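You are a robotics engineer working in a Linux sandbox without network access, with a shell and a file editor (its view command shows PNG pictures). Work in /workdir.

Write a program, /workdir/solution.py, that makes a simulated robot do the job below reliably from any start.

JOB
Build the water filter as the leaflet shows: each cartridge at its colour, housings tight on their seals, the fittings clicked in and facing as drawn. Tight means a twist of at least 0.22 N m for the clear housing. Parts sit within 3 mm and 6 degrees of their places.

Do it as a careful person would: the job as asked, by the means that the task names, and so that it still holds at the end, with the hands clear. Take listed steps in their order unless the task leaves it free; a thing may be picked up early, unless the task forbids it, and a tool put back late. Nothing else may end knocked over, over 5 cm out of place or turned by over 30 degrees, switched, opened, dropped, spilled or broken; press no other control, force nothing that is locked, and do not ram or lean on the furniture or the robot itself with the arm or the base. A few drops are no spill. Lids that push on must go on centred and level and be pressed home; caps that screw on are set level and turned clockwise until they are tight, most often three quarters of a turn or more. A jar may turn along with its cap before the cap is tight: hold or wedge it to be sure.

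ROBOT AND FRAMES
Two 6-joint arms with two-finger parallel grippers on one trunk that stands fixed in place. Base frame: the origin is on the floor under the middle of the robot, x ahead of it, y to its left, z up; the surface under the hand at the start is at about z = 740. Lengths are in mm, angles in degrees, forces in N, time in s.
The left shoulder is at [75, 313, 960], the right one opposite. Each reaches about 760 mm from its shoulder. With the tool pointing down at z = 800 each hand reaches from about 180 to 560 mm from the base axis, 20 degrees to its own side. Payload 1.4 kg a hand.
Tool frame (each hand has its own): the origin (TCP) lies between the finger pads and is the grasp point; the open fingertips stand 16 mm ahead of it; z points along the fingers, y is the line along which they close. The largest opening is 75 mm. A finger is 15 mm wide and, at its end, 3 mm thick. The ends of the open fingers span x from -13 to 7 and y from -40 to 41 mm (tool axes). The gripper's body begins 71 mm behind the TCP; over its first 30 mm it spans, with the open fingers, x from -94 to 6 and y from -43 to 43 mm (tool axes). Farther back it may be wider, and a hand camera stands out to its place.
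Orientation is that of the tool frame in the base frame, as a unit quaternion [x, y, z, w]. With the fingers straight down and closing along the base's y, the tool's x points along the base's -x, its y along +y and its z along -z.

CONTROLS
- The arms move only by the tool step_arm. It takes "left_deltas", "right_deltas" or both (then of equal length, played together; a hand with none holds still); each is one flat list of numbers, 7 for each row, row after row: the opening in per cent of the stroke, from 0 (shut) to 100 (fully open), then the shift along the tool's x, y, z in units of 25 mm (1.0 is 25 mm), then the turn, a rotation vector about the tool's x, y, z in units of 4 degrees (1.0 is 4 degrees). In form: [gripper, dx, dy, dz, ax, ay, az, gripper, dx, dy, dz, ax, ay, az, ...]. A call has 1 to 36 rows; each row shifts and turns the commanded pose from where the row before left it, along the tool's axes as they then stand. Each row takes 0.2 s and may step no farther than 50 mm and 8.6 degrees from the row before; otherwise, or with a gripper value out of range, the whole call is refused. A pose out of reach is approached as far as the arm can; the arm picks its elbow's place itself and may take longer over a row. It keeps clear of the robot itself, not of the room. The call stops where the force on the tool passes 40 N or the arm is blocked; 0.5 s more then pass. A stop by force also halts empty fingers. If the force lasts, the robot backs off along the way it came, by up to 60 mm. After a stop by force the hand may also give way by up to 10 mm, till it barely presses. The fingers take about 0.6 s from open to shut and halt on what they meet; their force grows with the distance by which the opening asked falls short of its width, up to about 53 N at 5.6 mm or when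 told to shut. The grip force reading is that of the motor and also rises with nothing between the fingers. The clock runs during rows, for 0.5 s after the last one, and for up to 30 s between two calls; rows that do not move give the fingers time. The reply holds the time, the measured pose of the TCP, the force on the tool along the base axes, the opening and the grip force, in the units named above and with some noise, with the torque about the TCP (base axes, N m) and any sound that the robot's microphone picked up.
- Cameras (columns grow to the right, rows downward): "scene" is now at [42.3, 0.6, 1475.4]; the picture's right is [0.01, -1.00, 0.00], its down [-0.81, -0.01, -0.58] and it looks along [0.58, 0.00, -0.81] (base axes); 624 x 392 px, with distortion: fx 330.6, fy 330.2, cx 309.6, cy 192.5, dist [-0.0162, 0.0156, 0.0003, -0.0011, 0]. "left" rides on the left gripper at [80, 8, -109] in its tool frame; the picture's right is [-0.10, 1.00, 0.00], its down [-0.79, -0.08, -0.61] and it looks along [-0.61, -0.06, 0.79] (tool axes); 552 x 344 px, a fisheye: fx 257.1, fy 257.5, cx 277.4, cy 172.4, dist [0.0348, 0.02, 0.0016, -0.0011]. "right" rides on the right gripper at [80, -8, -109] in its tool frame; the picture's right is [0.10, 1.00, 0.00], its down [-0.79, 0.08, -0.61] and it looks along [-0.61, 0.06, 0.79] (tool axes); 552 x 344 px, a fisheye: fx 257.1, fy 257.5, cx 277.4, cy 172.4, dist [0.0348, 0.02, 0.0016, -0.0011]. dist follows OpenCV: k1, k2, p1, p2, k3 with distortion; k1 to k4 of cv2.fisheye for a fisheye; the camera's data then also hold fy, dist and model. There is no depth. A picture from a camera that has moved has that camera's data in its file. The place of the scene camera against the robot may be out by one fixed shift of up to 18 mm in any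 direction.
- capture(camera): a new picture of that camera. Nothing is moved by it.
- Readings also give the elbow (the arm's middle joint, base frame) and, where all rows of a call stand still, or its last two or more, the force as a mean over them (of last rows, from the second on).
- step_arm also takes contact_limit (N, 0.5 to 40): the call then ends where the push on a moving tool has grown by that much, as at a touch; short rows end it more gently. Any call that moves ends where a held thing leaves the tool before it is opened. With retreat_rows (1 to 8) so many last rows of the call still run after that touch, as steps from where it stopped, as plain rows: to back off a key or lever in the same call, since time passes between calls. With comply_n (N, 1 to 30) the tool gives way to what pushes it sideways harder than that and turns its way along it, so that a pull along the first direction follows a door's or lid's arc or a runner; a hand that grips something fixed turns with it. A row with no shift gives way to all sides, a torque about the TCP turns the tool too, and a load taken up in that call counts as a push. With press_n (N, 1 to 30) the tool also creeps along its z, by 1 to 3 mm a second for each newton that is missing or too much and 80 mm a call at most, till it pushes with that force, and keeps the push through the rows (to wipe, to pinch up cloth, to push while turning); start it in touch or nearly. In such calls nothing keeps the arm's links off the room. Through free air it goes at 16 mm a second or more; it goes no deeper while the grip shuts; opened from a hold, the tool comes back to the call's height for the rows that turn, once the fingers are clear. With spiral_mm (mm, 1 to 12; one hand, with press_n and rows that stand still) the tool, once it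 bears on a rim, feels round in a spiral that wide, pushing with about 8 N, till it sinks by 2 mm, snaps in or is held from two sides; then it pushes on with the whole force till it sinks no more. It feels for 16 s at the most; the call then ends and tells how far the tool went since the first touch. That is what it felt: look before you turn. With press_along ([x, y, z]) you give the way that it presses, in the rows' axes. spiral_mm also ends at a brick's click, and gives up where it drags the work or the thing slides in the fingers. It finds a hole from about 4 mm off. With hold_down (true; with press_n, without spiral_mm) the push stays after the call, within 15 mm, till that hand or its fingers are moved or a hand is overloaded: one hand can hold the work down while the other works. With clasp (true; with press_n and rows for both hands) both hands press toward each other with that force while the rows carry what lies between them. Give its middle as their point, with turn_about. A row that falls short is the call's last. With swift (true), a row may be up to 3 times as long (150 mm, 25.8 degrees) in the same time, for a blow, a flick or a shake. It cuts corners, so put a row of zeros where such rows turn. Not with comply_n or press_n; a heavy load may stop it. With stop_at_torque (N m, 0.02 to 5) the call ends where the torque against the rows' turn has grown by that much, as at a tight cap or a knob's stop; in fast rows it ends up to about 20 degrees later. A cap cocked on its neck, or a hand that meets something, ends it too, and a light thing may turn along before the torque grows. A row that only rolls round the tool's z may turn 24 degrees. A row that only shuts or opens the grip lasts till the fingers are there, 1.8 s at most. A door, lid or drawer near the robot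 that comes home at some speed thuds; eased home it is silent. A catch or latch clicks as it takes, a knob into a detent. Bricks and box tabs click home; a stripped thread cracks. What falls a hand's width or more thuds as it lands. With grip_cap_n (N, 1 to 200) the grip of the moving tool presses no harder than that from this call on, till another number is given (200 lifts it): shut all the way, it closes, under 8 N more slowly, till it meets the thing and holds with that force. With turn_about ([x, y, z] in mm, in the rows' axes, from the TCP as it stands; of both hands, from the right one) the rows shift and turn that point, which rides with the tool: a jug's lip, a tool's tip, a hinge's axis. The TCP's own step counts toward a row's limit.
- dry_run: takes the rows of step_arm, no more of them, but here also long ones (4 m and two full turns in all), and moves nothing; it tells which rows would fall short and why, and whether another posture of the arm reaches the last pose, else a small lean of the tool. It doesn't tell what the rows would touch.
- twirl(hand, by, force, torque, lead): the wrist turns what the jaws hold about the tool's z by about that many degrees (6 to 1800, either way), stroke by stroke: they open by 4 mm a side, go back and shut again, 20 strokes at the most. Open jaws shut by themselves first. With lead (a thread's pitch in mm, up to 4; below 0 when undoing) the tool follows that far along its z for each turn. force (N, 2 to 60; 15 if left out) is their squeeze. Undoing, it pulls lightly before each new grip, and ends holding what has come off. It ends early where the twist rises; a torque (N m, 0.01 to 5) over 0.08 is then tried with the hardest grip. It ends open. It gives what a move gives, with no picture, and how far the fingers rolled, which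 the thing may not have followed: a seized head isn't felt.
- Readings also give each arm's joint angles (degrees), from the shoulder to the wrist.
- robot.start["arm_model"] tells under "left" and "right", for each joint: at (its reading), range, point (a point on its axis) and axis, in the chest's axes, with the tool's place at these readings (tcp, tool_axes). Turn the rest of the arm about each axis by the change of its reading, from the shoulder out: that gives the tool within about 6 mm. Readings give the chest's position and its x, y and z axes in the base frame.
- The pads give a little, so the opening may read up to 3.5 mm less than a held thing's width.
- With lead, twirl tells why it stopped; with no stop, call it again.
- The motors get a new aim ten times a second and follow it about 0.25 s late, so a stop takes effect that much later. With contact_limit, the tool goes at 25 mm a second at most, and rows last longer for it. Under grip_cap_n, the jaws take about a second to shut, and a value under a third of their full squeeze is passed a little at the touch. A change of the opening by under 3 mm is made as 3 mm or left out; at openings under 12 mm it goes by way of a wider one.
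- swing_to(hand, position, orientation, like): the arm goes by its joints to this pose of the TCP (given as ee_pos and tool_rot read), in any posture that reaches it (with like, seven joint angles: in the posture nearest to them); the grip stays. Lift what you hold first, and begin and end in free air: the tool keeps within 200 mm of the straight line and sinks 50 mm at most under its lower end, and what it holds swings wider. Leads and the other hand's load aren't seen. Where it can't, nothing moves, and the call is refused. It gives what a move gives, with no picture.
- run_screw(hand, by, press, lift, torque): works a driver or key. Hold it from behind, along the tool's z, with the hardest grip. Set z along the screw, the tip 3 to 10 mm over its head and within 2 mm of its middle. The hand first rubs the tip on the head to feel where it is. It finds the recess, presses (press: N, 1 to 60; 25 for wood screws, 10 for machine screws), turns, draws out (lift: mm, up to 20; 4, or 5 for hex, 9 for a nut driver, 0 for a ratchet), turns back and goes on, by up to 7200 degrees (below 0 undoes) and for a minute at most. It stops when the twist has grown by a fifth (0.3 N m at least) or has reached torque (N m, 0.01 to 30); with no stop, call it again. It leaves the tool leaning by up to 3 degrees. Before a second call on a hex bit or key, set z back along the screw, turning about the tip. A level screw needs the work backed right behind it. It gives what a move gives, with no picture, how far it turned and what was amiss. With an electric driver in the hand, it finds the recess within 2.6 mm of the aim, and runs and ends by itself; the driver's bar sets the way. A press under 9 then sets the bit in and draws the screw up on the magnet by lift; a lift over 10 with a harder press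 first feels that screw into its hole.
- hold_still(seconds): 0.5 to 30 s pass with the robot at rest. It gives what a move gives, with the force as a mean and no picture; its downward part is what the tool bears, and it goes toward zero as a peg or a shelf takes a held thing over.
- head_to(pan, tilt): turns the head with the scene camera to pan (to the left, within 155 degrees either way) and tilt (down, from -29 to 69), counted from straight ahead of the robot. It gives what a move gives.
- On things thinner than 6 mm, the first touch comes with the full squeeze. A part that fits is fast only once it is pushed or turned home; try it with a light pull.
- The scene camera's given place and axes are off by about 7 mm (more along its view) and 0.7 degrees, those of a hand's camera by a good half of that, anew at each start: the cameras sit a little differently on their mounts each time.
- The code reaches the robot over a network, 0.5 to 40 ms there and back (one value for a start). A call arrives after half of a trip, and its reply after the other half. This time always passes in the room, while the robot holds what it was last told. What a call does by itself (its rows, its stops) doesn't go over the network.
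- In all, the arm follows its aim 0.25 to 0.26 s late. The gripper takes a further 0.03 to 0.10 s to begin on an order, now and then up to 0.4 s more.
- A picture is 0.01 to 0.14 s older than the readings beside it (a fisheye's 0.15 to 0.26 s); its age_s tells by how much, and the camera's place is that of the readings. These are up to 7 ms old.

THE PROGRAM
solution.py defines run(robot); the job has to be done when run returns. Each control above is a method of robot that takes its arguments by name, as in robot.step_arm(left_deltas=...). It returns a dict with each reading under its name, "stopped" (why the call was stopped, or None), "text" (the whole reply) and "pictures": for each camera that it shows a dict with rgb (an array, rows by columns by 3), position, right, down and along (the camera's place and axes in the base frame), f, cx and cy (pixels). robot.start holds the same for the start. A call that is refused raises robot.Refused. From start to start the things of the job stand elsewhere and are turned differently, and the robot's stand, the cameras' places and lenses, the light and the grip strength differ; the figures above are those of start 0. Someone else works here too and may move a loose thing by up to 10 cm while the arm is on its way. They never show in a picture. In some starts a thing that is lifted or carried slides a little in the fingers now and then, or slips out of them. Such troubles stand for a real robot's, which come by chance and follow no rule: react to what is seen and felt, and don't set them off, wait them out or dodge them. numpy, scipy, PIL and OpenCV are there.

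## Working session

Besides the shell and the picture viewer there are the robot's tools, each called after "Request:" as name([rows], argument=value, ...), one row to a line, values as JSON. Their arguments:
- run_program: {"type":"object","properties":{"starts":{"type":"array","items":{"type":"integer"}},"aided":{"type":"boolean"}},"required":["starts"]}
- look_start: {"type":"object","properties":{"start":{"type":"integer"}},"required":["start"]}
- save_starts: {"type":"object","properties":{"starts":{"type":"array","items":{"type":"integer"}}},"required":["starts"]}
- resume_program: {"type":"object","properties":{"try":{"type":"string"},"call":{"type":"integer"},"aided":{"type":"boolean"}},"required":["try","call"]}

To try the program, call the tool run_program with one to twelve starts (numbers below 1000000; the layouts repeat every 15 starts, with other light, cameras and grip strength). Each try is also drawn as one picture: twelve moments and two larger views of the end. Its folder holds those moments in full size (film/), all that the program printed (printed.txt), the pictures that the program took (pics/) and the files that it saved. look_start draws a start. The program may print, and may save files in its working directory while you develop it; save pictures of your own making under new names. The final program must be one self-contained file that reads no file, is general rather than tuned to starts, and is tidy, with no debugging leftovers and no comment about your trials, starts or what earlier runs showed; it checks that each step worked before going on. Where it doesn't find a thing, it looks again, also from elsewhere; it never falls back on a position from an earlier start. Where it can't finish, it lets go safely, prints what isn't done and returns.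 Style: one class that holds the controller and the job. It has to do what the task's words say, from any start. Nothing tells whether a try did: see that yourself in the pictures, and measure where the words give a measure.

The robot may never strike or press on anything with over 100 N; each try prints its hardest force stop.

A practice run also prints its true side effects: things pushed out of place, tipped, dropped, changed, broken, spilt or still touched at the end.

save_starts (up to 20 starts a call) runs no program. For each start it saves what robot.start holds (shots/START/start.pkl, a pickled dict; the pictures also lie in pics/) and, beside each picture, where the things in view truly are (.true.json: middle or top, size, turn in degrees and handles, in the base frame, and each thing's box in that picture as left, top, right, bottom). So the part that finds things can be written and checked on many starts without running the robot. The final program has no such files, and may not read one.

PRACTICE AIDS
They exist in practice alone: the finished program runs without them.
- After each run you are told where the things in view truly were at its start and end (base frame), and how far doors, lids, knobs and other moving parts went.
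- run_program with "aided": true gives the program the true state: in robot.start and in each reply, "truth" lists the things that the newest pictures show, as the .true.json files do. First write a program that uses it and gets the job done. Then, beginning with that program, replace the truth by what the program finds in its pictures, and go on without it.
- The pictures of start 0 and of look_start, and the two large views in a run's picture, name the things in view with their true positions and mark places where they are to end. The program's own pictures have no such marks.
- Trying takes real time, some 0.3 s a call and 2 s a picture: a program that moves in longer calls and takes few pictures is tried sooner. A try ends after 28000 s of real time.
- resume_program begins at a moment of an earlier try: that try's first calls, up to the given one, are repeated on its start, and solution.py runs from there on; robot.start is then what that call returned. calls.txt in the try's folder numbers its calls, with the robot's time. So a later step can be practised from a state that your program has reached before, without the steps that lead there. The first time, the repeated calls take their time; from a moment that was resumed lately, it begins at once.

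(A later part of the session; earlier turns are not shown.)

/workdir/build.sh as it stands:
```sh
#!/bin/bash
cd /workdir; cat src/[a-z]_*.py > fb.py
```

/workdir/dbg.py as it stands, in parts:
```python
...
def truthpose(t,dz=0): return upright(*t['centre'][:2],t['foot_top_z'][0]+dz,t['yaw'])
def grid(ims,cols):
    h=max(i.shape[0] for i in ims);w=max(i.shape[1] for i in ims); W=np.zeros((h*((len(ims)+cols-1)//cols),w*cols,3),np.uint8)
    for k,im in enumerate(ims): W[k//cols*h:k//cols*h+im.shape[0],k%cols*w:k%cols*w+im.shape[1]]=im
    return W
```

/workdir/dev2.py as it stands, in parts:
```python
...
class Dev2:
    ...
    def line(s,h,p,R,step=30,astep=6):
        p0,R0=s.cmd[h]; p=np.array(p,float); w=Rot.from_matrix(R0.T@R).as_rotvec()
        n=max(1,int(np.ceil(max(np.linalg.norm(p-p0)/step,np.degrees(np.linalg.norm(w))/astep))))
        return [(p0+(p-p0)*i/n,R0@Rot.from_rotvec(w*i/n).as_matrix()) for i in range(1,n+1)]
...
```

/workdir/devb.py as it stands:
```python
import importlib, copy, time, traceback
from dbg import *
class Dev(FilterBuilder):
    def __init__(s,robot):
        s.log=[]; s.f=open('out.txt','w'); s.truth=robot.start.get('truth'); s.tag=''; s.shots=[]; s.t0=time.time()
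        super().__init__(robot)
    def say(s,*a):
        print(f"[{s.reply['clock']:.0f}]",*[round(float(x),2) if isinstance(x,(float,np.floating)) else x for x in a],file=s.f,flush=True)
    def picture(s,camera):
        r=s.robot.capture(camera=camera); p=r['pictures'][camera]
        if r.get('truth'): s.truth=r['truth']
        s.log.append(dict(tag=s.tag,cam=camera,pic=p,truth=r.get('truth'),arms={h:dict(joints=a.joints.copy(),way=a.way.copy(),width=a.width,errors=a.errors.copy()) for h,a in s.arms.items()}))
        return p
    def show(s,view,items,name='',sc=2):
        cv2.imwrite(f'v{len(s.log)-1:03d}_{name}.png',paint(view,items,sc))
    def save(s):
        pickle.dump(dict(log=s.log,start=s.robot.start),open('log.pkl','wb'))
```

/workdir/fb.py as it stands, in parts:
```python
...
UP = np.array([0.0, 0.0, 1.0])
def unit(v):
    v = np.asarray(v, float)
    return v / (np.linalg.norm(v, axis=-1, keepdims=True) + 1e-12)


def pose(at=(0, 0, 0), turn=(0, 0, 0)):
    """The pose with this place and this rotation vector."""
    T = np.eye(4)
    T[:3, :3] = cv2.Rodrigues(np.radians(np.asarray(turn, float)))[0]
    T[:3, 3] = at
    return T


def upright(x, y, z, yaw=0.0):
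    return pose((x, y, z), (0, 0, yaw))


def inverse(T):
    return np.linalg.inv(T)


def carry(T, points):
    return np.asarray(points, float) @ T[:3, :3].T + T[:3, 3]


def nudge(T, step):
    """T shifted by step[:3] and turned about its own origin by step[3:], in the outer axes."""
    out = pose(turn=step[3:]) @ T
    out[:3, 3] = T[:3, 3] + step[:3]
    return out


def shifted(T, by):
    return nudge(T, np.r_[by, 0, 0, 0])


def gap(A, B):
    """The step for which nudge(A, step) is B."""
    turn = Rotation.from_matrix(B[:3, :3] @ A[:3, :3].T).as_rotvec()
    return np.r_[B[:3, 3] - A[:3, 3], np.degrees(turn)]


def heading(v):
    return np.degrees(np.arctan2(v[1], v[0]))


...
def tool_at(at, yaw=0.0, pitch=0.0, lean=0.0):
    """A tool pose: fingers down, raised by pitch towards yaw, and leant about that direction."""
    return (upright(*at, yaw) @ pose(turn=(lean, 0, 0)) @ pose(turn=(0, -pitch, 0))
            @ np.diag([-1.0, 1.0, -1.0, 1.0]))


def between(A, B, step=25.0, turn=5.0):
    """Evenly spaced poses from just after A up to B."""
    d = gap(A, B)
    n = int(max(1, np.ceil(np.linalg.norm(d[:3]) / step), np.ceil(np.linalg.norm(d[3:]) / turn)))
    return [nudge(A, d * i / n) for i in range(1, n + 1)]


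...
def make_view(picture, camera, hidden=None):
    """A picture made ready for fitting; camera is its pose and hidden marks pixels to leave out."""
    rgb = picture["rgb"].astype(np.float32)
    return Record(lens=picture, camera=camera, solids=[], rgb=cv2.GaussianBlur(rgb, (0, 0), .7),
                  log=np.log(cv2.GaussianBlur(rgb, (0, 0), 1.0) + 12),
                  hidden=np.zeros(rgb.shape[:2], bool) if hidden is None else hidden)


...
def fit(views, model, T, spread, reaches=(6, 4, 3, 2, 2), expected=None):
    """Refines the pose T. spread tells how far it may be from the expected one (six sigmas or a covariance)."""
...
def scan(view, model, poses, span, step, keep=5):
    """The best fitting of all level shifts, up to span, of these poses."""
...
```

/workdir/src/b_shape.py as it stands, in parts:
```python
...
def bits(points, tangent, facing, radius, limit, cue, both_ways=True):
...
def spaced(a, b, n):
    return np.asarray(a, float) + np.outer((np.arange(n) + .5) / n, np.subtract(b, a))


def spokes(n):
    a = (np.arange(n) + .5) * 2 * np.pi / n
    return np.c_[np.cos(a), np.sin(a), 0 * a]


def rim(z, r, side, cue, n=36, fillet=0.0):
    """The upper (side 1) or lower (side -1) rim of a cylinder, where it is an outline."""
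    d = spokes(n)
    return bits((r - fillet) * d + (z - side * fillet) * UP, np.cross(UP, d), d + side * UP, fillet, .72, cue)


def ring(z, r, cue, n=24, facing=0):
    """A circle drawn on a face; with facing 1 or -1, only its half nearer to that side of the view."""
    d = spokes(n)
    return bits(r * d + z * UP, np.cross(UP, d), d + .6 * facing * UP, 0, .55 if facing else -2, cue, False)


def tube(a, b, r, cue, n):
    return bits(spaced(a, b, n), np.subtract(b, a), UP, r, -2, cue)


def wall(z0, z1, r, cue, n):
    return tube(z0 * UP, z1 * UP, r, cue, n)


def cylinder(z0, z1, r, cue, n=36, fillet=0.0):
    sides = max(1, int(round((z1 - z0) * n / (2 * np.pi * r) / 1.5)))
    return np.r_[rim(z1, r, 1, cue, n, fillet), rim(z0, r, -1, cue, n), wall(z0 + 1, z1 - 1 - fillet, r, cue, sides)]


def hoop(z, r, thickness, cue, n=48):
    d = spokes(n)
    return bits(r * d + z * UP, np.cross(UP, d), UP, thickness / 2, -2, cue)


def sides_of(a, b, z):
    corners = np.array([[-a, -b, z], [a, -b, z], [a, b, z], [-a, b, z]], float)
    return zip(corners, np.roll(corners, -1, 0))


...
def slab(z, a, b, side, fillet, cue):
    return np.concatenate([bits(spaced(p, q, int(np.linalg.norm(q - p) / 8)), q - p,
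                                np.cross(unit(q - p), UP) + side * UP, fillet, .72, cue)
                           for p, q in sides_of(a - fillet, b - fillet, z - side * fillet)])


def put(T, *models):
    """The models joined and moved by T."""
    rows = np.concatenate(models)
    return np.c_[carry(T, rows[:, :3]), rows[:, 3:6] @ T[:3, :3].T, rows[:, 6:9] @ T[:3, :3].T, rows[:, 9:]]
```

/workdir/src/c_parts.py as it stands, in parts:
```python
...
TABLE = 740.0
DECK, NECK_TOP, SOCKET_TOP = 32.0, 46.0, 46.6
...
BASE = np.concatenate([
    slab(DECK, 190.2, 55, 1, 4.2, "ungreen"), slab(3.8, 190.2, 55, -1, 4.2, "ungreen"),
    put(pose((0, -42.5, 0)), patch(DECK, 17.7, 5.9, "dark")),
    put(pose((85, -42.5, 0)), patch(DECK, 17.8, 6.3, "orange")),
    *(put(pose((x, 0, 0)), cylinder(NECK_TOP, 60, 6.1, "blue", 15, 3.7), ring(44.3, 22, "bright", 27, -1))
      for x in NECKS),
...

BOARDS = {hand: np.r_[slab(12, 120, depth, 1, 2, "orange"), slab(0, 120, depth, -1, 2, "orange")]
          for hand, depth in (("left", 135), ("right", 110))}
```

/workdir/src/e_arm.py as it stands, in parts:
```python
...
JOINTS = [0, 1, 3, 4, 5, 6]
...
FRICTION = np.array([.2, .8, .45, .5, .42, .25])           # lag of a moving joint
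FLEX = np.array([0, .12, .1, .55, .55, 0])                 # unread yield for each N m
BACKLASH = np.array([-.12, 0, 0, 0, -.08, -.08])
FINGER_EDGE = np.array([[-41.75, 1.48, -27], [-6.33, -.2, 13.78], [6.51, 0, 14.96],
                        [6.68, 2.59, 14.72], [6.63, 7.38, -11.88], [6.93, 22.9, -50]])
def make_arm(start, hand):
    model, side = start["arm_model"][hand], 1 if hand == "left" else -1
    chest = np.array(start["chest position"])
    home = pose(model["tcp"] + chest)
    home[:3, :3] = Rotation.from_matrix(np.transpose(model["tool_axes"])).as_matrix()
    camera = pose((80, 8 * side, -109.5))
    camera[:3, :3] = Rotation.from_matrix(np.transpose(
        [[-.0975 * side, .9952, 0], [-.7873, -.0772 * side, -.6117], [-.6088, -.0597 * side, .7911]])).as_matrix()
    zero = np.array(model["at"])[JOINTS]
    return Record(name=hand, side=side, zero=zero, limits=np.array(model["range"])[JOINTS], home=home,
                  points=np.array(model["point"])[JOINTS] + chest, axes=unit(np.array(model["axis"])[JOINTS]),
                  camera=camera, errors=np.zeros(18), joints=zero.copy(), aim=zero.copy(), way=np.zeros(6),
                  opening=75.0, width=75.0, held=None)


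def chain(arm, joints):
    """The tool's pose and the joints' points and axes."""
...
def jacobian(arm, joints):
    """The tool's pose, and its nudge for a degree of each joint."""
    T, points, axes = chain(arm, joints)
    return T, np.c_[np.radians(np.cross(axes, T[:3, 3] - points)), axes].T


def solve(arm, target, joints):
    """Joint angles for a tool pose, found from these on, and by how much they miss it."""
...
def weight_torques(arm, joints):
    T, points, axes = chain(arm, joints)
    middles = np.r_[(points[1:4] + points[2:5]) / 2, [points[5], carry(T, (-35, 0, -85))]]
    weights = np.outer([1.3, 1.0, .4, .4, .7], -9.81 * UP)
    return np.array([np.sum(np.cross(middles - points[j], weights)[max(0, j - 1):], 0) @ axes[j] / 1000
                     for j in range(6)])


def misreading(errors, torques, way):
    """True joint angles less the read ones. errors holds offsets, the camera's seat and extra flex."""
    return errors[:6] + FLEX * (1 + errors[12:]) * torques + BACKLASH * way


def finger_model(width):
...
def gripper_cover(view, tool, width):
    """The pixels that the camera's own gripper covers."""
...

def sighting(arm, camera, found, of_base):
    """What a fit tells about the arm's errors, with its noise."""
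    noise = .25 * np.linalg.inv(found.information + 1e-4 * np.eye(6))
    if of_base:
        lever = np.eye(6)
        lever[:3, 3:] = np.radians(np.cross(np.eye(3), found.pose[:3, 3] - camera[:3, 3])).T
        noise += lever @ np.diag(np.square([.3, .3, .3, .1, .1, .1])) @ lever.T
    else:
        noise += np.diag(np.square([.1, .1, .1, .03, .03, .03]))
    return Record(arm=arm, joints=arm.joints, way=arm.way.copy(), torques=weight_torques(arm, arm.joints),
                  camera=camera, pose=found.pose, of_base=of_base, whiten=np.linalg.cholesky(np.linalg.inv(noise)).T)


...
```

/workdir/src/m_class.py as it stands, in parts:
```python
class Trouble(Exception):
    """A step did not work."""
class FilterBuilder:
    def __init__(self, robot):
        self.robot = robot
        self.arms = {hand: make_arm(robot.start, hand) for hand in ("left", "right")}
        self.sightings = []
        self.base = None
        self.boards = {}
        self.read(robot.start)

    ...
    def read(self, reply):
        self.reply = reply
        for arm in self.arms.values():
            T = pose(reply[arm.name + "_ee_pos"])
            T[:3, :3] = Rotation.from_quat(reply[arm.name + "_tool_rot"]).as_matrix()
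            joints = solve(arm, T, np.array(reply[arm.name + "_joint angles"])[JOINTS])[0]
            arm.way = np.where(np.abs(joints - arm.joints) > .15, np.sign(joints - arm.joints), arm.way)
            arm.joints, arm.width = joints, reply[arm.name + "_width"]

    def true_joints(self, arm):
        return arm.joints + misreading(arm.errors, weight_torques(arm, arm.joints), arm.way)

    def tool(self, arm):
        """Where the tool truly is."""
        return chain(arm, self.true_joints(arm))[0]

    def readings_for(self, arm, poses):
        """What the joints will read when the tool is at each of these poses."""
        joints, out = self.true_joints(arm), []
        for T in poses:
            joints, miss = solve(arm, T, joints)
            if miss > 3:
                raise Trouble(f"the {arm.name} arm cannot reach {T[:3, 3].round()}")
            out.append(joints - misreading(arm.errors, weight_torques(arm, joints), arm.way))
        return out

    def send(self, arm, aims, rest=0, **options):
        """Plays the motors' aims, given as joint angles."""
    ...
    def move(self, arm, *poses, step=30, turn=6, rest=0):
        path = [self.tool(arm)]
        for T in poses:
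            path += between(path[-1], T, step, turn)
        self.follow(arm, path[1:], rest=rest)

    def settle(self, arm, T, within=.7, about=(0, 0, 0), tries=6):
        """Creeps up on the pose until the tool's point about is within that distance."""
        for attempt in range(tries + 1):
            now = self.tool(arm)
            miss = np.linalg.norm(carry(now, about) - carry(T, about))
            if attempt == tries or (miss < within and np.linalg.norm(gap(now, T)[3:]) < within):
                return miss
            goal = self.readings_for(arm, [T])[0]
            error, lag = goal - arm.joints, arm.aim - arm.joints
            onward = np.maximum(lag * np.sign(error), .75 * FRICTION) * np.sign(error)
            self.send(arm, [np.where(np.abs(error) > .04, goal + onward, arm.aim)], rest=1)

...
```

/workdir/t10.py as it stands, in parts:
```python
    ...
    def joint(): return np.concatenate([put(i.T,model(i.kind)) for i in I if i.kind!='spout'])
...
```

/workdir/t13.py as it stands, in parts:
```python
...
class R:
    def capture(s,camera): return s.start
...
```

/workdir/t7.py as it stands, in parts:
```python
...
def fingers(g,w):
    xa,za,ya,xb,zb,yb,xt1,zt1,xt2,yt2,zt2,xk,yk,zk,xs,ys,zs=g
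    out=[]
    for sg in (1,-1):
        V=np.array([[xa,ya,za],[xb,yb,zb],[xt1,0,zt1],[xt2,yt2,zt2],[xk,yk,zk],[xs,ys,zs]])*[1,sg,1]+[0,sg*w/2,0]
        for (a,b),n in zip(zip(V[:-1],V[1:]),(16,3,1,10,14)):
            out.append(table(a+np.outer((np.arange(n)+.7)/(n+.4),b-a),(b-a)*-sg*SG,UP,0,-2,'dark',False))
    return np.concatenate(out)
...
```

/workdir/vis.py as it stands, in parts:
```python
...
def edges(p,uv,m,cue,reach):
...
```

Request:
run_program(starts=[0], aided=true)

```text
start 0: the program ran to its end; ended at 121 s after 148 calls; force stops 0; side effects: none; picture: runs/012_start0/film.png
truly, at the start (base frame, mm): filter base middle [506.0, 53.0, 770.0], turned -78.0 degrees; red seal middle [373.0, 484.0, 762.0], turned -91.0 degrees; sediment cartridge middle [555.0, 396.0, 802.0], turned -91.0 degrees; red seal middle [371.0, 400.0, 762.0], turned -91.0 degrees; carbon cartridge middle [553.0, 312.0, 802.0], turned -91.0 degrees; red seal middle [369.0, 316.0, 762.0], turned -91.0 degrees; mineral cartridge middle [557.0, 480.0, 802.0], turned -91.0 degrees; clear housing middle [531.0, -212.0, 819.0], turned -94.0 degrees; clear housing middle [526.0, -296.0, 819.0], turned -94.0 degrees; clear housing middle [521.0, -380.0, 819.0], turned -94.0 degrees; inlet elbow middle [464.0, 457.0, 776.0], turned -91.0 degrees; pressure gauge middle [462.0, 348.0, 787.0], turned -91.0 degrees; swan-neck spout middle [408.0, -258.0, 827.0], turned -94.0 degrees; tap wheel middle [402.0, -359.0, 764.0], turned -94.0 degrees; housing board middle [466.0, -293.0, 754.0], turned -94.0 degrees; cartridge board middle [463.0, 398.0, 754.0], turned -91.0 degrees
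truly, at the end (base frame, mm): filter base middle [506.0, 53.0, 770.0], turned -78.0 degrees; red seal middle [373.0, 484.0, 762.0], turned -91.0 degrees; sediment cartridge middle [555.0, 396.0, 802.0], turned -91.0 degrees; red seal middle [371.0, 400.0, 762.0], turned -91.0 degrees; carbon cartridge middle [553.0, 312.0, 802.0], turned -91.0 degrees; red seal middle [369.0, 316.0, 762.0], turned -91.0 degrees; mineral cartridge middle [557.0, 480.0, 802.0], turned -91.0 degrees; clear housing middle [531.0, -212.0, 819.0], turned -94.0 degrees; clear housing middle [526.0, -296.0, 819.0], turned -94.0 degrees; clear housing middle [521.0, -380.0, 819.0], turned -94.0 degrees; inlet elbow middle [464.0, 457.0, 776.0], turned -91.0 degrees; pressure gauge middle [462.0, 348.0, 787.0], turned -91.0 degrees; swan-neck spout middle [408.0, -258.0, 827.0], turned -94.0 degrees; tap wheel middle [402.0, -359.0, 764.0], turned -94.0 degrees; filter leaflet middle [741.0, 101.0, 873.0], turned -96.0 degrees; housing board middle [466.0, -293.0, 754.0], turned -94.0 degrees
```

```bash
cd /workdir; python3 -c "import matplotlib" ; cat > plot.py <<'EOF'
import cv2,numpy as np
def plot(series,w=760,h=260,title='',dots=True):
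    im=np.full((h,w,3),255,np.uint8); ys=np.concatenate([np.asarray(s,float) for s in series]); lo,hi=ys.min(),ys.max()+1e-9
    col=[(200,0,0),(0,0,220),(0,150,0),(150,0,150),(0,150,200),(80,80,80)]
    for t in np.linspace(lo,hi,5):
        y=int(h-15-(t-lo)/(hi-lo)*(h-30)); cv2.line(im,(40,y),(w,y),(225,225,225),1); cv2.putText(im,f'{t:.2f}',(0,y+3),0,.35,(0,0,0))
    for s,c in zip(series,col):
        p=np.c_[45+np.arange(len(s))*(w-50)/max(len(s)-1,1),h-15-(np.asarray(s)-lo)/(hi-lo)*(h-30)].round().astype(np.int32)
        cv2.polylines(im,[p],False,c,1,cv2.LINE_AA)
        if dots: [cv2.circle(im,tuple(q.tolist()),2,c,-1) for q in p]
    cv2.putText(im,title,(60,12),0,.45,(0,0,0)); return im
EOF
python3 -c "
from dbg import *; from plot import *; import glob
r=np.array(pickle.load(open(sorted(glob.glob('runs/*/rec.pkl'))[-1],'rb')))
cv2.imwrite('tmp/a.png',grid([plot([r[:,0,j],r[:,1,j]],title=f'J{j+1}') for j in range(6)],2))"
```

```text
Traceback (most recent call last):
  File "<string>", line 1, in <module>
    import matplotlib
ModuleNotFoundError: No module named 'matplotlib'
```

View /workdir/tmp/a.png

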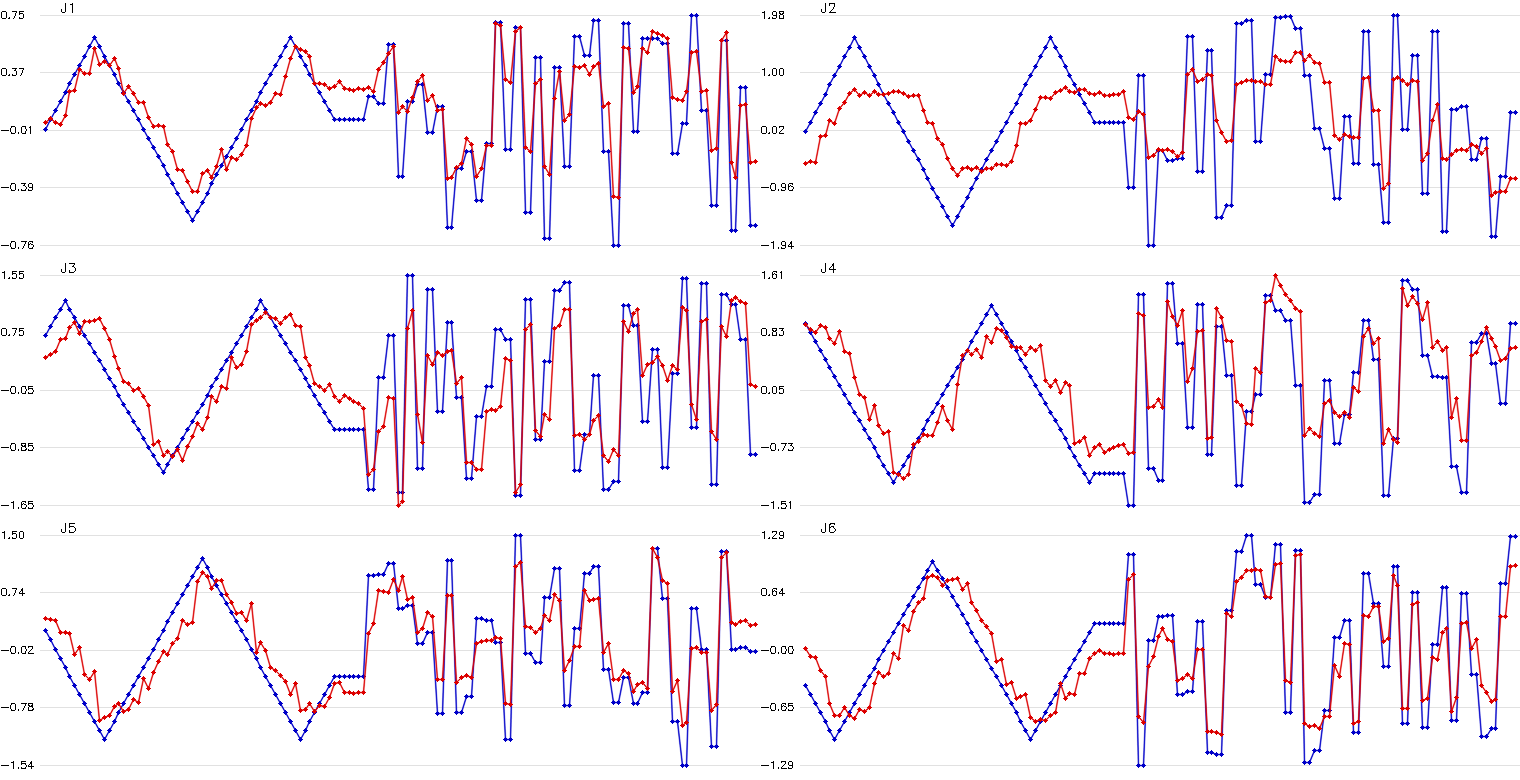

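```bash
cd /workdir/src; python3 - <<'EOF'
s=open('e_arm.py').read()
a=s.index('def sighting(')
s=s[:a]+'''def gripper_points(width):
    """Points on the surface of the hand, its camera and the wrist, in the tool's frame."""
    corners = [[-6.3, 0, 14], [6.6, 0, 15], [6.6, 2.6, 15], [6.6, 7.4, -12], [7, 23, -50], [7, 29, -58],
               [-40, 25, -58], [-60, 2, -55], [-6.3, 3, 14], [-30, 20, -45]]
    finger = np.concatenate([np.linspace(a, b, 4) for a, b in zip(corners, corners[1:])]) + (0, width / 2, 0)
    body = list(product(np.linspace(-94, 6, 6), np.linspace(-43, 43, 5), (-70, -101)))
    wrist = np.concatenate([38 * spokes(8) + (-45, 0, z) for z in (-130, -170, -210)])
    camera = np.r_[list(product((66, 98), (-23, 0, 23), (-97, -127))), spaced((6, 0, -105), (66, 0, -115), 4)]
    return np.r_[finger, finger * (1, -1, 1), body, wrist, camera]


def set_errors(arm, errors):
    """errors: joint offsets, the camera's seat, extra flex and the arm's mounting, six numbers each."""
    root = pose(arm.points[0])
    mounting = nudge(root, errors[18:]) @ inverse(root)
    arm.errors, arm.seat = errors, nudge(arm.camera, errors[6:12])
    arm.true = Record(zero=arm.zero, limits=arm.limits, home=mounting @ arm.home,
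                      points=carry(mounting, arm.points), axes=arm.axes @ mounting[:3, :3].T)


def lever(offset):
    """Turns a nudge of a body about one point into the nudge of a point that far from it."""
    out = np.eye(6)
    out[:3, 3:] = np.radians(np.cross(np.eye(3), offset)).T
    return out


def sighting(arm, camera, found, thing):
    """What the fit of a thing on the table (or, with None, of the fingers) tells about the arm."""
    scatter = lever(found.pose[:3, 3] - camera[:3, 3]) * (np.repeat((.3, .1), 3) if thing else np.repeat((.1, .03), 3))
    noise = .25 * np.linalg.inv(found.information + 1e-4 * np.eye(6)) + scatter @ scatter.T
    return Record(arm=arm, joints=arm.joints, way=arm.way, torques=weight_torques(arm, arm.joints), thing=thing,
                  seen=inverse(camera) @ found.pose, camera=camera, pose=found.pose, misfit=0.0,
                  whiten=np.linalg.cholesky(np.linalg.inv(noise)).T)


def calibrate(arms, sightings, things):
    """Fits the arms' errors and the things' poses on the table to the sightings."""
    first = {arm.name: 24 * i for i, arm in enumerate(arms)}
    first.update({name: 24 * len(arms) + 3 * i for i, name in enumerate(things)})
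    size = 24 * len(arms) + 3 * len(things) + 1
    for _ in range(4):
        table = next(iter(things.values()))[2, 3]
        H = np.diag(np.r_[np.tile(ERROR_SPREAD, len(arms)), np.tile((200, 200, 30), len(things)), 1.0] ** -2)
        b = H @ np.r_[np.ravel([USUAL_ERRORS - arm.errors for arm in arms]), np.zeros(3 * len(things)), TABLE - table]
        for s in sightings:
            arm, J, i = s.arm, np.zeros((6, size)), first[s.arm.name]
            tool, thing = np.eye(4), np.eye(4)
            if s.thing:
                tool, by_joint = jacobian(arm.true, s.joints + misreading(arm.errors, s.torques, s.way))
                thing = things[s.thing]
                by_joint = lever(thing[:3, 3] - tool[:3, 3]) @ by_joint
                J[:, i:i + 6], J[:, i + 12:i + 18] = by_joint, by_joint * s.torques
                J[:, i + 18:i + 24] = lever(thing[:3, 3] - arm.true.points[0])
                J[[0, 1, 5, 2], [*range(first[s.thing], first[s.thing] + 3), -1]] = -1
            camera = tool @ arm.seat
            J[:, i + 6:i + 12] = lever(thing[:3, 3] - camera[:3, 3]) @ np.kron(np.eye(2), tool[:3, :3])
            J, error = s.whiten @ J, s.whiten @ gap(camera @ s.seen, thing)
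            s.misfit = np.linalg.norm(error)
            weight = 1 / np.sqrt(1 + (s.misfit / 4) ** 2)
            H, b = H + weight * J.T @ J, b + weight * J.T @ error
        step = np.linalg.solve(H, b)
        for arm in arms:
            set_errors(arm, arm.errors + step[first[arm.name]:][:24])
        for name in things:
            x, y, yaw = step[first[name]:][:3]
            things[name] = nudge(things[name], (x, y, step[-1], 0, 0, yaw))

'''
s=s.replace('''FLEX = np.array([0, .12, .1, .55, .55, 0])                 # unread yield for each N m
BACKLASH = np.array([-.12, 0, 0, 0, -.08, -.08])
''','''BACKLASH = np.array([-.15, -.06, -.02, -.05, -.06, -.08])
USUAL_ERRORS = np.r_[np.zeros(12), 0, .07, .03, .25, .6, 0, 0, 0, 0, 0, -.9, 0]
ERROR_SPREAD = np.r_[2, 1.5, 1.5, 2.5, 2.5, 2.5, 4, 4, 4, .4, .4, .4,
                     .01, .05, .05, .25, .25, .01, 9, 4, 3, .4, .5, .5]
''')
s=s.replace('''    """True joint angles less the read ones. errors holds offsets, the camera's seat and extra flex."""
    return errors[:6] + FLEX * (1 + errors[12:]) * torques + BACKLASH * way''','''    """True joint angles less the read ones."""
    return errors[:6] + errors[12:18] * torques + BACKLASH * way''')
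s=s.replace('''    return Record(name=hand, side=side,''','''    arm = Record(name=hand, side=side,''').replace('''                  points=np.array(model["point"])''','''                 points=np.array(model["point"])''').replace('''                  camera=camera, errors=np.zeros(18), joints=zero.copy(), aim=zero.copy(), way=np.zeros(6),
                  opening=75.0, width=75.0, held=None)
''','''                 camera=camera, joints=zero.copy(), aim=zero.copy(), way=np.zeros(6),
                 opening=75.0, width=75.0, held=None)
    set_errors(arm, USUAL_ERRORS)
    return arm
''')
open('e_arm.py','w').write(s)

s=open('b_shape.py').read()
a=s.index('def hoop('); b=s.index('def sides_of')
s=s[:a]+'''def hoop(z, outer, inner, thickness, cue, n=40):
    """A flat ring with rounded edges."""
    d, r = spokes(n), thickness / 2
    return np.concatenate([bits(radius * d + z * UP, np.cross(UP, d), side * d, r, 0, cue)
                           for radius, side in ((outer - r, 1), (inner + r, -1))])


def bend(z, r, tube_radius, cue, n):
    """A half circle of tube that rises from the z axis and comes down at x = 2 r."""
    a = np.radians(np.linspace(175, 5, n))
    d = np.c_[np.cos(a), 0 * a, np.sin(a)]
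    return bits((r, 0, z) + r * d, np.cross((0, 1, 0), d), UP, tube_radius, -2, cue)


'''+s[b:]
open('b_shape.py','w').write(s)
EOF
cat >> c_parts.py <<'EOF'

def cartridge(cue, radius):
    model = np.r_[rim(100, radius, 1, cue, fillet=1.5), rim(0, radius, -1, cue, fillet=2), wall(3, 97, radius, cue, 20)]
    return dict(model=model, hand="left", rest=12, grip=(0, 0, 78), width=37, gape=62, pitches=(35, 25, 45, 55),
                solids=[(0, 0, 0, 100, 19)])


ACROSS, FRONT = pose(turn=(0, -90, 0)), pose(turn=(90, 0, 0))
KINDS = {name: Record(**{"round": True, "leans": (0,), "name": name, **facts}) for name, facts in {
    "seal": dict(
        model=hoop(2, 27.9, 22.7, 4, "red"), hand="left", rest=20, grip=(0, 0, 2), width=56, gape=72,
        pitches=(30, 20, 40, 50), solids=[(0, 0, -8, 8, 28)]),
    "white cartridge": cartridge("any", 19),
    "black cartridge": cartridge("dark", 18.6),
    "orange cartridge": cartridge("red", 18.8),
    "housing": dict(
        model=np.r_[rim(0, 27.2, -1, "blue", 48), wall(2, 9, 27.2, "blue", 3), wall(16, 105, 26, "any", 16),
                    ring(110.7, 26.4, "blue", 48, -1), rim(114, 26.4, 1, "blue", 48), rim(132, 16.4, 1, "blue", 30),
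                    wall(119, 131, 16.4, "blue", 4)],
        hand="right", rest=12, grip=(0, 0, 124), width=33, gape=55, pitches=(40, 45, 50, 55, 60),
        solids=[(0, 0, 0, 116, 27.5), (0, 0, 116, 134, 17)]),
    "spout": dict(
        model=np.r_[wall(16, 42, 8.5, "any", 8), ring(45.5, 8.5, "any", 20, -1), wall(52, 112, 4.2, "any", 16),
                    bend(114, 29.5, 4.2, "any", 16), tube((59, 0, 100), (59, 0, 112), 4.2, "any", 3)],
        hand="right", rest=14, grip=(0, 0, 65), width=8.4, gape=34, pitches=(55, 60), round=False,
        solids=[(0, 0, 0, 46, 9), (0, 0, 46, 125, 5), (14, 0, 120, 144, 10), (30, 0, 135, 148, 10),
                (46, 0, 120, 144, 10), (59, 0, 95, 125, 5)]),
    "elbow": dict(
        model=np.r_[rim(41.5, 9, 1, "blue", 24), wall(16, 40, 9, "any", 8), rim(14.4, 9, -1, "any", 24),
                    put(pose((0, 0, 34.4)) @ ACROSS, wall(11, 21, 8, "any", 4), cylinder(22.9, 26, 6.1, "blue", 16))],
        hand="left", rest=14, grip=(-8.5, 0, 35), width=35, gape=56, pitches=(20, 30, 40), round=False,
        solids=[(0, 0, 0, 44, 9), (-17, 0, 26, 43, 9)]),
    "gauge": dict(
        model=np.r_[wall(15, 22, 8.2, "any", 3),
                    put(pose((0, 0, 46)) @ FRONT, rim(-8.3, 19.4, -1, "dark"), wall(-7, 7, 19.4, "dark", 4),
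                        ring(8.7, 18.3, "bright", 36))],
        hand="left", rest=14, grip=(0, 0, 46), width=40, gape=60, pitches=(30, 20, 40), round=False,
        leans=(0, -10, -20), solids=[(0, 0, 0, 66, 10), (-11, 0, 30, 62, 10), (11, 0, 30, 62, 10)]),
    "wheel": dict(
        model=np.r_[rim(2, 11.5, -1, "blue", 24), wall(3, 9, 11.5, "blue", 2), rim(15, 16.3, -1, "blue"),
                    rim(24, 16.3, 1, "blue"), wall(16, 23, 16.3, "blue", 3)],
        hand="right", rest=12, grip=(0, 0, 19), width=33, gape=55, pitches=(20, 30, 40),
        solids=[(0, 0, 0, 25, 17)]),
}.items()}
STOCK = {"seal": 3, "housing": 3}

EOF
python3 - <<'EOF'
s=open('/workdir/src/m_class.py').read()
a=s.index('    def settle(')
head=s[:a]
head=head.replace('''        self.base = None
        self.boards = {}
''','''        self.things = {}
        self.parts = []
''')
head=head.replace('''            T = pose(reply[arm.name + "_ee_pos"])
            T[:3, :3] = Rotation.from_quat(reply[arm.name + "_tool_rot"]).as_matrix()
            joints = solve(arm, T, np.array(reply[arm.name + "_joint angles"])[JOINTS])[0]
''','''            joints = np.array(reply[arm.name + "_joint angles"])[JOINTS]
            T, J = jacobian(arm, joints)
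            finer = np.linalg.solve(J[:3] @ J[:3].T + 12 * np.eye(3), reply[arm.name + "_ee_pos"] - T[:3, 3])
            joints = joints + J[:3].T @ finer
''').replace("chain(arm, self.true_joints(arm))","chain(arm.true, self.true_joints(arm))").replace("solve(arm, T, joints)","solve(arm.true, T, joints)")
open('/workdir/src/m_class.py','w').write(head+'''    def settle(self, arm, T, within=.6, about=(0, 0, 0), tries=8):
        """Creeps up on the pose until the tool's point about is there, at last with the wrist alone."""
        for attempt in range(tries + 1):
            now, J = jacobian(arm.true, self.true_joints(arm))
            error = np.r_[carry(T, about) - carry(now, about), gap(now, T)[3:]]
            miss = np.linalg.norm(error[:2])
            if attempt == tries or (miss < within and abs(error[2]) < 2.5 * within and np.abs(error[3:]).max() < 1.2):
                return miss
            J = lever(carry(now, about) - now[:3, 3]) @ J
            weights = np.array([1, 1, .4, .5, .5, .5])
            for free in ([3, 4, 5], [0, 3, 4, 5], [0, 2, 3, 4, 5], [0, 1, 2, 3, 4, 5]):
                step = np.zeros(6)
                step[free] = np.linalg.lstsq((J * weights[:, None])[:, free], error * weights, rcond=None)[0]
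                if np.linalg.norm((error - J @ step) * weights) < .8 * within:
                    break
            way, lag = np.sign(step), arm.aim - arm.joints
            onward = np.maximum(lag * way, .7 * FRICTION) * way
            self.send(arm, [np.where(np.abs(step) > .03, arm.joints + step + onward, arm.joints + .5 * lag)], rest=1)

    def grip(self, arm, opening, force=200):
        arm.opening = float(np.clip(opening, 0, 75))
        self.send(arm, [], rest=2, grip_cap_n=force)

    # ------------------------------------------------------------ keeping clear

    def solids(self, but=None):
        """The parts that stand about, as upright cylinders (x, y, z0, z1, r)."""
        out = []
        for part in self.parts:
            if part is not but and part.state != "held":
                for x, y, z0, z1, r in part.kind.solids:
                    low, high = carry(part.pose, [(x, y, z0), (x, y, z1)])
                    out.append((*(low + high)[:2] / 2, min(low[2], high[2]), max(low[2], high[2]), r))
        return out

    def clearance(self, points, but=None):
        """The least distance of these points from the table and all that is on it."""
        least = points[:, 2].min() - TABLE
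        for name, half in (("base", (190, 55, DECK)), ("left", (120, 135, 12)), ("right", (120, 110, 12))):
            outside = np.abs(carry(inverse(self.things[name]), points)) - half
            least = min(least, (np.linalg.norm(np.maximum(outside, 0), axis=1) + np.minimum(outside.max(1), 0)).min())
        for x, y, z0, z1, r in self.solids(but):
            a, b = np.hypot(points[:, 0] - x, points[:, 1] - y) - r, np.maximum(points[:, 2] - z1, z0 - points[:, 2])
            least = min(least, (np.hypot(np.maximum(a, 0), np.maximum(b, 0)) + np.minimum(np.maximum(a, b), 0)).min())
        return least

    def reaches(self, arm, poses):
        """Whether the arm takes all these poses with some room left in every joint."""
        joints = np.array([0, 35, 80, 20, 90, 0.0])
        for T in poses:
            joints, miss = solve(arm.true, T, joints)
            if miss > .5 or joints[2] < 36 or np.abs(joints[:, None] - arm.limits).min() < 8:
                return False
        return True

    def travel(self, arm, goal):
        """Goes up, across and down to the goal, as low as is clear with what the hand holds."""
        here, points = self.tool(arm), gripper_points(arm.width)
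        if arm.held:
            load = [r * spokes(8) + (x, y, z) for x, y, z0, z1, r in arm.held.kind.solids for z in (z0, z1)]
            points = np.r_[points, carry(arm.held.in_hand, np.concatenate(load))]
        inward = unit((arm.points[0] - (here[:3, 3] + goal[:3, 3]) / 2) * (1, 1, 0))
        lowest, best = max(here[2, 3], goal[2, 3]), None
        for rise, detour in sorted(product(range(0, 260, 20), (0, 70, 140)), key=sum):
            a, b = (shifted(T, (lowest + rise - T[2, 3]) * UP) for T in (here, goal))
            middle = shifted(nudge(a, gap(a, b) / 2), detour * inward)
            room = min(self.clearance(carry(T, points)) for T in between(a, middle, 20) + between(middle, b, 20))
            if (best is None or room > best[0]) and self.reaches(arm, [a, middle, b]):
                best = room, a, middle, b
                if room > min(20, self.clearance(carry(goal, points)) - .5):
                    break
        if best is None or best[0] < 4:
            raise Trouble(f"the {arm.name} arm has no clear way to {goal[:3, 3].round()}")
        _, a, middle, b = best
        if a[2, 3] - here[2, 3] > 10:
            self.move(arm, a)
        self.move(arm, middle, b)
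        if b[2, 3] - goal[2, 3] > 1:
            self.move(arm, goal, step=20)

    def park(self, arm):
        self.travel(arm, tool_at((260, 440 * arm.side, 980)))

    # ------------------------------------------------------------ seeing

    def picture(self, camera):
        return self.robot.capture(camera=camera)["pictures"][camera]

    def look(self, arm):
        self.send(arm, [], rest=1)
        tool = self.tool(arm)
        view = make_view(self.picture(arm.name), tool @ arm.seat)
        view.hidden = gripper_cover(view, tool, arm.width)
        return view

    def overview(self):
        picture = self.picture("scene")
        camera = pose(picture["position"])
        camera[:3, :3] = Rotation.from_matrix(np.transpose([picture[k] for k in ("right", "down", "along")])).as_matrix()
        return make_view(picture, camera)

    def viewpoint(self, arm, target, distance, yaw=0, pitch=10, lean=0):
        """The tool pose that shows the target clear of the fingers, from that far."""
        T = tool_at((0, 0, 0), yaw, pitch, lean)
        return shifted(T, target - carry(T, arm.camera[:3, 3] + distance * unit((-.33, -.04 * arm.side, .94))))

    def search(self, view, model, T, span, step, yaws, spread, keep=5, lifts=(0,), reaches=(6, 4, 3, 2, 2)):
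        """The best fit of the model near T."""
        poses = scan(view, model, [nudge(T, (0, 0, z, 0, 0, yaw)) for yaw in yaws for z in lifts], span, step, keep)
        return max((fit([view], model, guess, spread, reaches) for guess in poses), key=lambda found: found.hits)

    def survey(self):
        view = self.overview()
        for name, y in (("base", 0), ("left", 340), ("right", -340)):
            found = self.search(view, FIXTURES[name], upright(480, y, TABLE, -90), 170, 5, range(-32, 33, 4),
                                (10, 10, .01, .01, .01, 5))
            self.things[name] = upright(*found.pose[:2, 3], TABLE, heading(found.pose[:3, 0]))

    def seat_camera(self, arm):
        """Finds how the camera sits on the hand from the outline of the fingers."""
        self.move(arm, tool_at((330, 300 * arm.side, 990), 0, 15), tool_at((450, 300 * arm.side, 1000), 0, 60), rest=1)
        view, model = make_view(self.picture(arm.name), arm.camera), finger_model(arm.width)
        spread, rest = (3, 3, 3, .35, .35, .35), np.eye(4)
        tries = [fit([view], model, pose((.8 * a, b, .6 * a)), spread, (4, 3), rest)
                 for a, b in product((-10, -5, 0, 5, 10), repeat=2)]
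        found = fit([view], model, max(tries, key=lambda f: f.hits).pose, spread, (3, 2, 2), rest)
        self.sightings.append(sighting(arm, arm.camera, found, None))
        calibrate(list(self.arms.values()), self.sightings, self.things)
        return found

    def sight(self, arm, name, x, distance, yaw, pitch, lean):
        """Looks at the base or a board from one more side and improves the calibration."""
        T = self.things[name]
        self.move(arm, self.viewpoint(arm, carry(T, (x * arm.side, -10, 20)), distance, yaw * arm.side, pitch, lean * arm.side))
        view = self.look(arm)
        found = self.search(view, FIXTURES[name], T, 42, 3, (-6, -3, 0, 3, 6), (20, 20, 20, 5, 5, 5), 8, (-15, 0, 15),
                            (10, 8, 6, 4, 3, 2, 2))
        self.sightings.append(sighting(arm, view.camera, found, name))
        calibrate(list(self.arms.values()), self.sightings, self.things)
        view.sighting = self.sightings[-1]
        return view, found

    def get_bearings(self):
        views = {}
        for arm in self.arms.values():
            self.move(arm, tool_at((260, 440 * arm.side, 990)))
        self.survey()
        for hand, arm in self.arms.items():
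            self.seat_camera(arm)
            for name, *place in CALIBRATION_VIEWS:
                view, found = self.sight(arm, name or hand, *place)
                self.say(hand, name, round(found.share, 2), gap(self.things[name or hand], found.pose), round(view.sighting.misfit, 1))
                if not name:
                    views.setdefault(hand, []).append(view)
            self.move(arm, tool_at((260, 440 * arm.side, 990)))
        for hand, arm in self.arms.items():
            for view in views[hand]:
                s = view.sighting
                view.camera = chain(arm.true, s.joints + misreading(arm.errors, s.torques, s.way))[0] @ arm.seat
        return views

''')
s=open('/workdir/src/c_parts.py').read()
a=s.index('BOARDS = {'); b=s.index('def cartridge')
s=s[:a]+'''FIXTURES = {"base": BASE, **{hand: np.r_[slab(12, 120, depth, 1, 2, "orange"), slab(0, 120, depth, -1, 2, "orange")]
                             for hand, depth in (("left", 135), ("right", 110))}}
CALIBRATION_VIEWS = (  # the thing (None: the hand's board), x on it, distance, yaw, pitch and lean for the left hand
    ("base", -20, 330, -20, 15, 0), ("base", -70, 230, 0, 15, 0), ("base", -30, 230, -45, 25, 0),
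    ("base", 60, 230, -45, 40, 0), ("base", 30, 240, -20, 35, 0), ("base", 0, 260, -20, 25, -15),
    ("base", 0, 260, -30, 20, 20), ("base", 0, 330, -10, 40, 0),
    (None, 0, 360, 30, 25, 0), (None, 0, 380, 0, 30, 0), (None, 0, 360, -35, 20, 0), (None, 0, 370, 0, 10, 0))


'''+s[b:]
open('/workdir/src/c_parts.py','w').write(s)
EOF
cd ..; ./build.sh; cat > solution.py <<'EOF'
import sys; sys.path.insert(0,'/workdir')
from devb import *
def run(robot):
    d=Dev(robot)
    try:
        views=d.get_bearings()
        d.say([round(s.misfit,1) for s in d.sightings])
        TR={t['name']:truthpose(t) for t in robot.start['truth']}
        for n,k in (('filter base','base'),('cartridge board','left'),('housing board','right')): d.say(k,gap(TR[n],d.things[k]))
        for a in d.arms.values(): d.say(a.errors)
        pickle.dump((views,d.things,robot.start['truth']),open('views.pkl','wb'))
        for h,a in d.arms.items():
            sg=a.side
            T=tool_at((480,sg*60,900),-25*sg,35); d.travel(a,T)
            rng=np.random.default_rng(1)
            for k in range(6):
                T2=shifted(T,rng.normal(0,[3,3,3]) if k%2 else rng.normal(0,[15,15,15])); d.move(a,T2,rest=1); e=[gap(T2,d.tool(a))[:3]]
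                for i in range(4): d.settle(a,T2,.6,tries=1); e.append(gap(T2,d.tool(a))[:3])
                d.say('settle',e[0],np.linalg.norm(np.array(e)[:,:2],axis=1),gap(T2,d.tool(a))[2:])
            d.park(a)
    finally: d.save()
EOF
```

```text
(no output)
```

Request:
run_program(starts=[0,7], aided=true)

```text
start 0: the program crashed; ended at 7 s after 5 calls; force stops 0; side effects: none; picture: runs/013_start0/film.png
truly, at the start (base frame, mm): filter base middle [506.0, 53.0, 770.0], turned -78.0 degrees; red seal middle [373.0, 484.0, 762.0], turned -91.0 degrees; sediment cartridge middle [555.0, 396.0, 802.0], turned -91.0 degrees; red seal middle [371.0, 400.0, 762.0], turned -91.0 degrees; carbon cartridge middle [553.0, 312.0, 802.0], turned -91.0 degrees; red seal middle [369.0, 316.0, 762.0], turned -91.0 degrees; mineral cartridge middle [557.0, 480.0, 802.0], turned -91.0 degrees; clear housing middle [531.0, -212.0, 819.0], turned -94.0 degrees; clear housing middle [526.0, -296.0, 819.0], turned -94.0 degrees; clear housing middle [521.0, -380.0, 819.0], turned -94.0 degrees; inlet elbow middle [464.0, 457.0, 776.0], turned -91.0 degrees; pressure gauge middle [462.0, 348.0, 787.0], turned -91.0 degrees; swan-neck spout middle [408.0, -258.0, 827.0], turned -94.0 degrees; tap wheel middle [402.0, -359.0, 764.0], turned -94.0 degrees; housing board middle [466.0, -293.0, 754.0], turned -94.0 degrees; cartridge board middle [463.0, 398.0, 754.0], turned -91.0 degrees
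truly, at the end (base frame, mm): filter base middle [506.0, 53.0, 770.0], turned -78.0 degrees; red seal middle [373.0, 484.0, 762.0], turned -91.0 degrees; sediment cartridge middle [555.0, 396.0, 802.0], turned -91.0 degrees; red seal middle [371.0, 400.0, 762.0], turned -91.0 degrees; carbon cartridge middle [553.0, 312.0, 802.0], turned -91.0 degrees; red seal middle [369.0, 316.0, 762.0], turned -91.0 degrees; mineral cartridge middle [557.0, 480.0, 802.0], turned -91.0 degrees; clear housing middle [531.0, -212.0, 819.0], turned -94.0 degrees; clear housing middle [526.0, -296.0, 819.0], turned -94.0 degrees; clear housing middle [521.0, -380.0, 819.0], turned -94.0 degrees; inlet elbow middle [464.0, 457.0, 776.0], turned -91.0 degrees; pressure gauge middle [462.0, 348.0, 787.0], turned -91.0 degrees; swan-neck spout middle [408.0, -258.0, 827.0], turned -94.0 degrees; tap wheel middle [402.0, -359.0, 764.0], turned -94.0 degrees; cartridge board middle [463.0, 398.0, 754.0], turned -91.0 degrees; housing board middle [466.0, -293.0, 754.0], turned -94.0 degrees
Traceback (most recent call last):
  File "solution.py", line 6, in run
    views=d.get_bearings()
  File "/workdir/fb.py", line 811, in get_bearings
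    self.seat_camera(arm)
    ~~~~~~~~~~~~~~~~^^^^^
  File "/workdir/fb.py", line 790, in seat_camera
    calibrate(list(self.arms.values()), self.sightings, self.things)
    ~~~~~~~~~^^^^^^^^^^^^^^^^^^^^^^^^^^^^^^^^^^^^^^^^^^^^^^^^^^^^^^^
  File "/workdir/fb.py", line 563, in calibrate
    J[:, i + 6:i + 12] = lever(thing[:3, 3] - camera[:3, 3]) @ np.kron(np.eye(2), tool[:3, :3])
    ~^^^^^^^^^^^^^^^^^
ValueError: could not broadcast input array from shape (6,6) into shape (6,1)

start 7: the program crashed; ended at 7 s after 5 calls; force stops 0; side effects: none; picture: runs/013_start7/film.png
truly, at the start (base frame, mm): filter base middle [513.0, 5.0, 770.0], turned -84.0 degrees; red seal middle [355.0, 423.0, 762.0], turned -87.0 degrees; sediment cartridge middle [543.0, 349.0, 802.0], turned -87.0 degrees; red seal middle [360.0, 340.0, 762.0], turned -87.0 degrees; carbon cartridge middle [548.0, 265.0, 802.0], turned -87.0 degrees; red seal middle [364.0, 256.0, 762.0], turned -87.0 degrees; mineral cartridge middle [539.0, 433.0, 802.0], turned -87.0 degrees; clear housing middle [535.0, -257.0, 819.0], turned -92.0 degrees; clear housing middle [532.0, -341.0, 819.0], turned -92.0 degrees; clear housing middle [529.0, -425.0, 819.0], turned -92.0 degrees; inlet elbow middle [448.0, 403.0, 776.0], turned -87.0 degrees; pressure gauge middle [454.0, 294.0, 787.0], turned -87.0 degrees; swan-neck spout middle [413.0, -306.0, 827.0], turned -92.0 degrees; tap wheel middle [409.0, -407.0, 764.0], turned -92.0 degrees; housing board middle [472.0, -339.0, 754.0], turned -92.0 degrees; cartridge board middle [451.0, 344.0, 754.0], turned -87.0 degrees
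truly, at the end (base frame, mm): filter base middle [513.0, 5.0, 770.0], turned -84.0 degrees; red seal middle [355.0, 423.0, 762.0], turned -87.0 degrees; sediment cartridge middle [543.0, 349.0, 802.0], turned -87.0 degrees; red seal middle [360.0, 340.0, 762.0], turned -87.0 degrees; carbon cartridge middle [548.0, 265.0, 802.0], turned -87.0 degrees; red seal middle [364.0, 256.0, 762.0], turned -87.0 degrees; mineral cartridge middle [539.0, 433.0, 802.0], turned -87.0 degrees; clear housing middle [535.0, -257.0, 819.0], turned -92.0 degrees; clear housing middle [532.0, -341.0, 819.0], turned -92.0 degrees; clear housing middle [529.0, -425.0, 819.0], turned -92.0 degrees; inlet elbow middle [448.0, 403.0, 776.0], turned -87.0 degrees; pressure gauge middle [454.0, 294.0, 787.0], turned -87.0 degrees; swan-neck spout middle [413.0, -306.0, 827.0], turned -92.0 degrees; tap wheel middle [409.0, -407.0, 764.0], turned -92.0 degrees; cartridge board middle [451.0, 344.0, 754.0], turned -87.0 degrees; housing board middle [472.0, -339.0, 754.0], turned -92.0 degrees
Traceback (most recent call last):
  File "solution.py", line 6, in run
    views=d.get_bearings()
  File "/workdir/fb.py", line 811, in get_bearings
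    self.seat_camera(arm)
    ~~~~~~~~~~~~~~~~^^^^^
  File "/workdir/fb.py", line 790, in seat_camera
    calibrate(list(self.arms.values()), self.sightings, self.things)
    ~~~~~~~~~^^^^^^^^^^^^^^^^^^^^^^^^^^^^^^^^^^^^^^^^^^^^^^^^^^^^^^^
  File "/workdir/fb.py", line 563, in calibrate
    J[:, i + 6:i + 12] = lever(thing[:3, 3] - camera[:3, 3]) @ np.kron(np.eye(2), tool[:3, :3])
    ~^^^^^^^^^^^^^^^^^
ValueError: could not broadcast input array from shape (6,6) into shape (6,1)
```

```bash
cd /workdir; cat runs/013_start0/out.txt; tail -18 runs/013_start7/out.txt
```

```text
(no output)
```

```bash
cd /workdir; python3 - <<'EOF'
s=open('src/e_arm.py').read()
s=s.replace('''    first = {arm.name: 24 * i for i, arm in enumerate(arms)}
    first.update({name: 24 * len(arms) + 3 * i for i, name in enumerate(things)})
''','''    of_arm = {arm.name: 24 * i for i, arm in enumerate(arms)}
    of_thing = {name: 24 * len(arms) + 3 * i for i, name in enumerate(things)}
''').replace("first[s.arm.name]","of_arm[s.arm.name]").replace("first[s.thing]","of_thing[s.thing]").replace("first[arm.name]","of_arm[arm.name]").replace("first[name]","of_thing[name]")
open('src/e_arm.py','w').write(s)
EOF
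./build.sh; cat > t16.py <<'EOF'
from dbg import *
O=pickle.load(open('tmp/obs.pkl','rb'))
for s in (0,2):
    st=pickle.load(open(f'runs/011_start{s}/log.pkl','rb'))['start']; arms=[make_arm(st,h) for h in('left','right')]; S=[]; things={}
    for a in arms:
        for o in O[s,a.name]:
            o.arm=a; o.thing={'fingers':None,'base':'base','board':a.name}[o.tag]; o.seen=inverse(o.camera)@o.pose; S.append(o)
            if o.thing: things[o.thing]=o.true
    T0=dict(things); calibrate(arms,S,things); print(np.array([o.misfit for o in S])); [print(gap(T0[k],things[k])) for k in things]
EOF
python3 t16.py
```

```text
[0.59 3.72 4.27 5.59 3.33 1.54 1.59 2.49 1.17 2.09 0.97 1.17 1.55 0.49 0.77 5.28 5.26 3.33 3.51 2.48 6.54 1.58 1.19 1.82 2.4  2.86 1.38 2.98]
[ 8.83  0.49 -0.08  0.    0.   -0.15]
[ 5.81 -0.06 -0.08  0.    0.    0.38]
[ 8.05  1.82 -0.08  0.    0.    0.65]
[1.24 3.64 2.85 4.75 2.49 2.41 1.95 4.72 1.48 1.63 1.45 5.05 1.95 2.12 0.66 3.17 6.99 1.58 1.56 2.09 1.25 2.75 3.9  1.36 1.46 1.26 1.36 1.62]
[-8.23 11.98  0.25  0.    0.    1.39]
[-3.13 13.14  0.25  0.    0.    2.  ]
[ 8.24 11.82  0.25  0.    0.    2.05]
```

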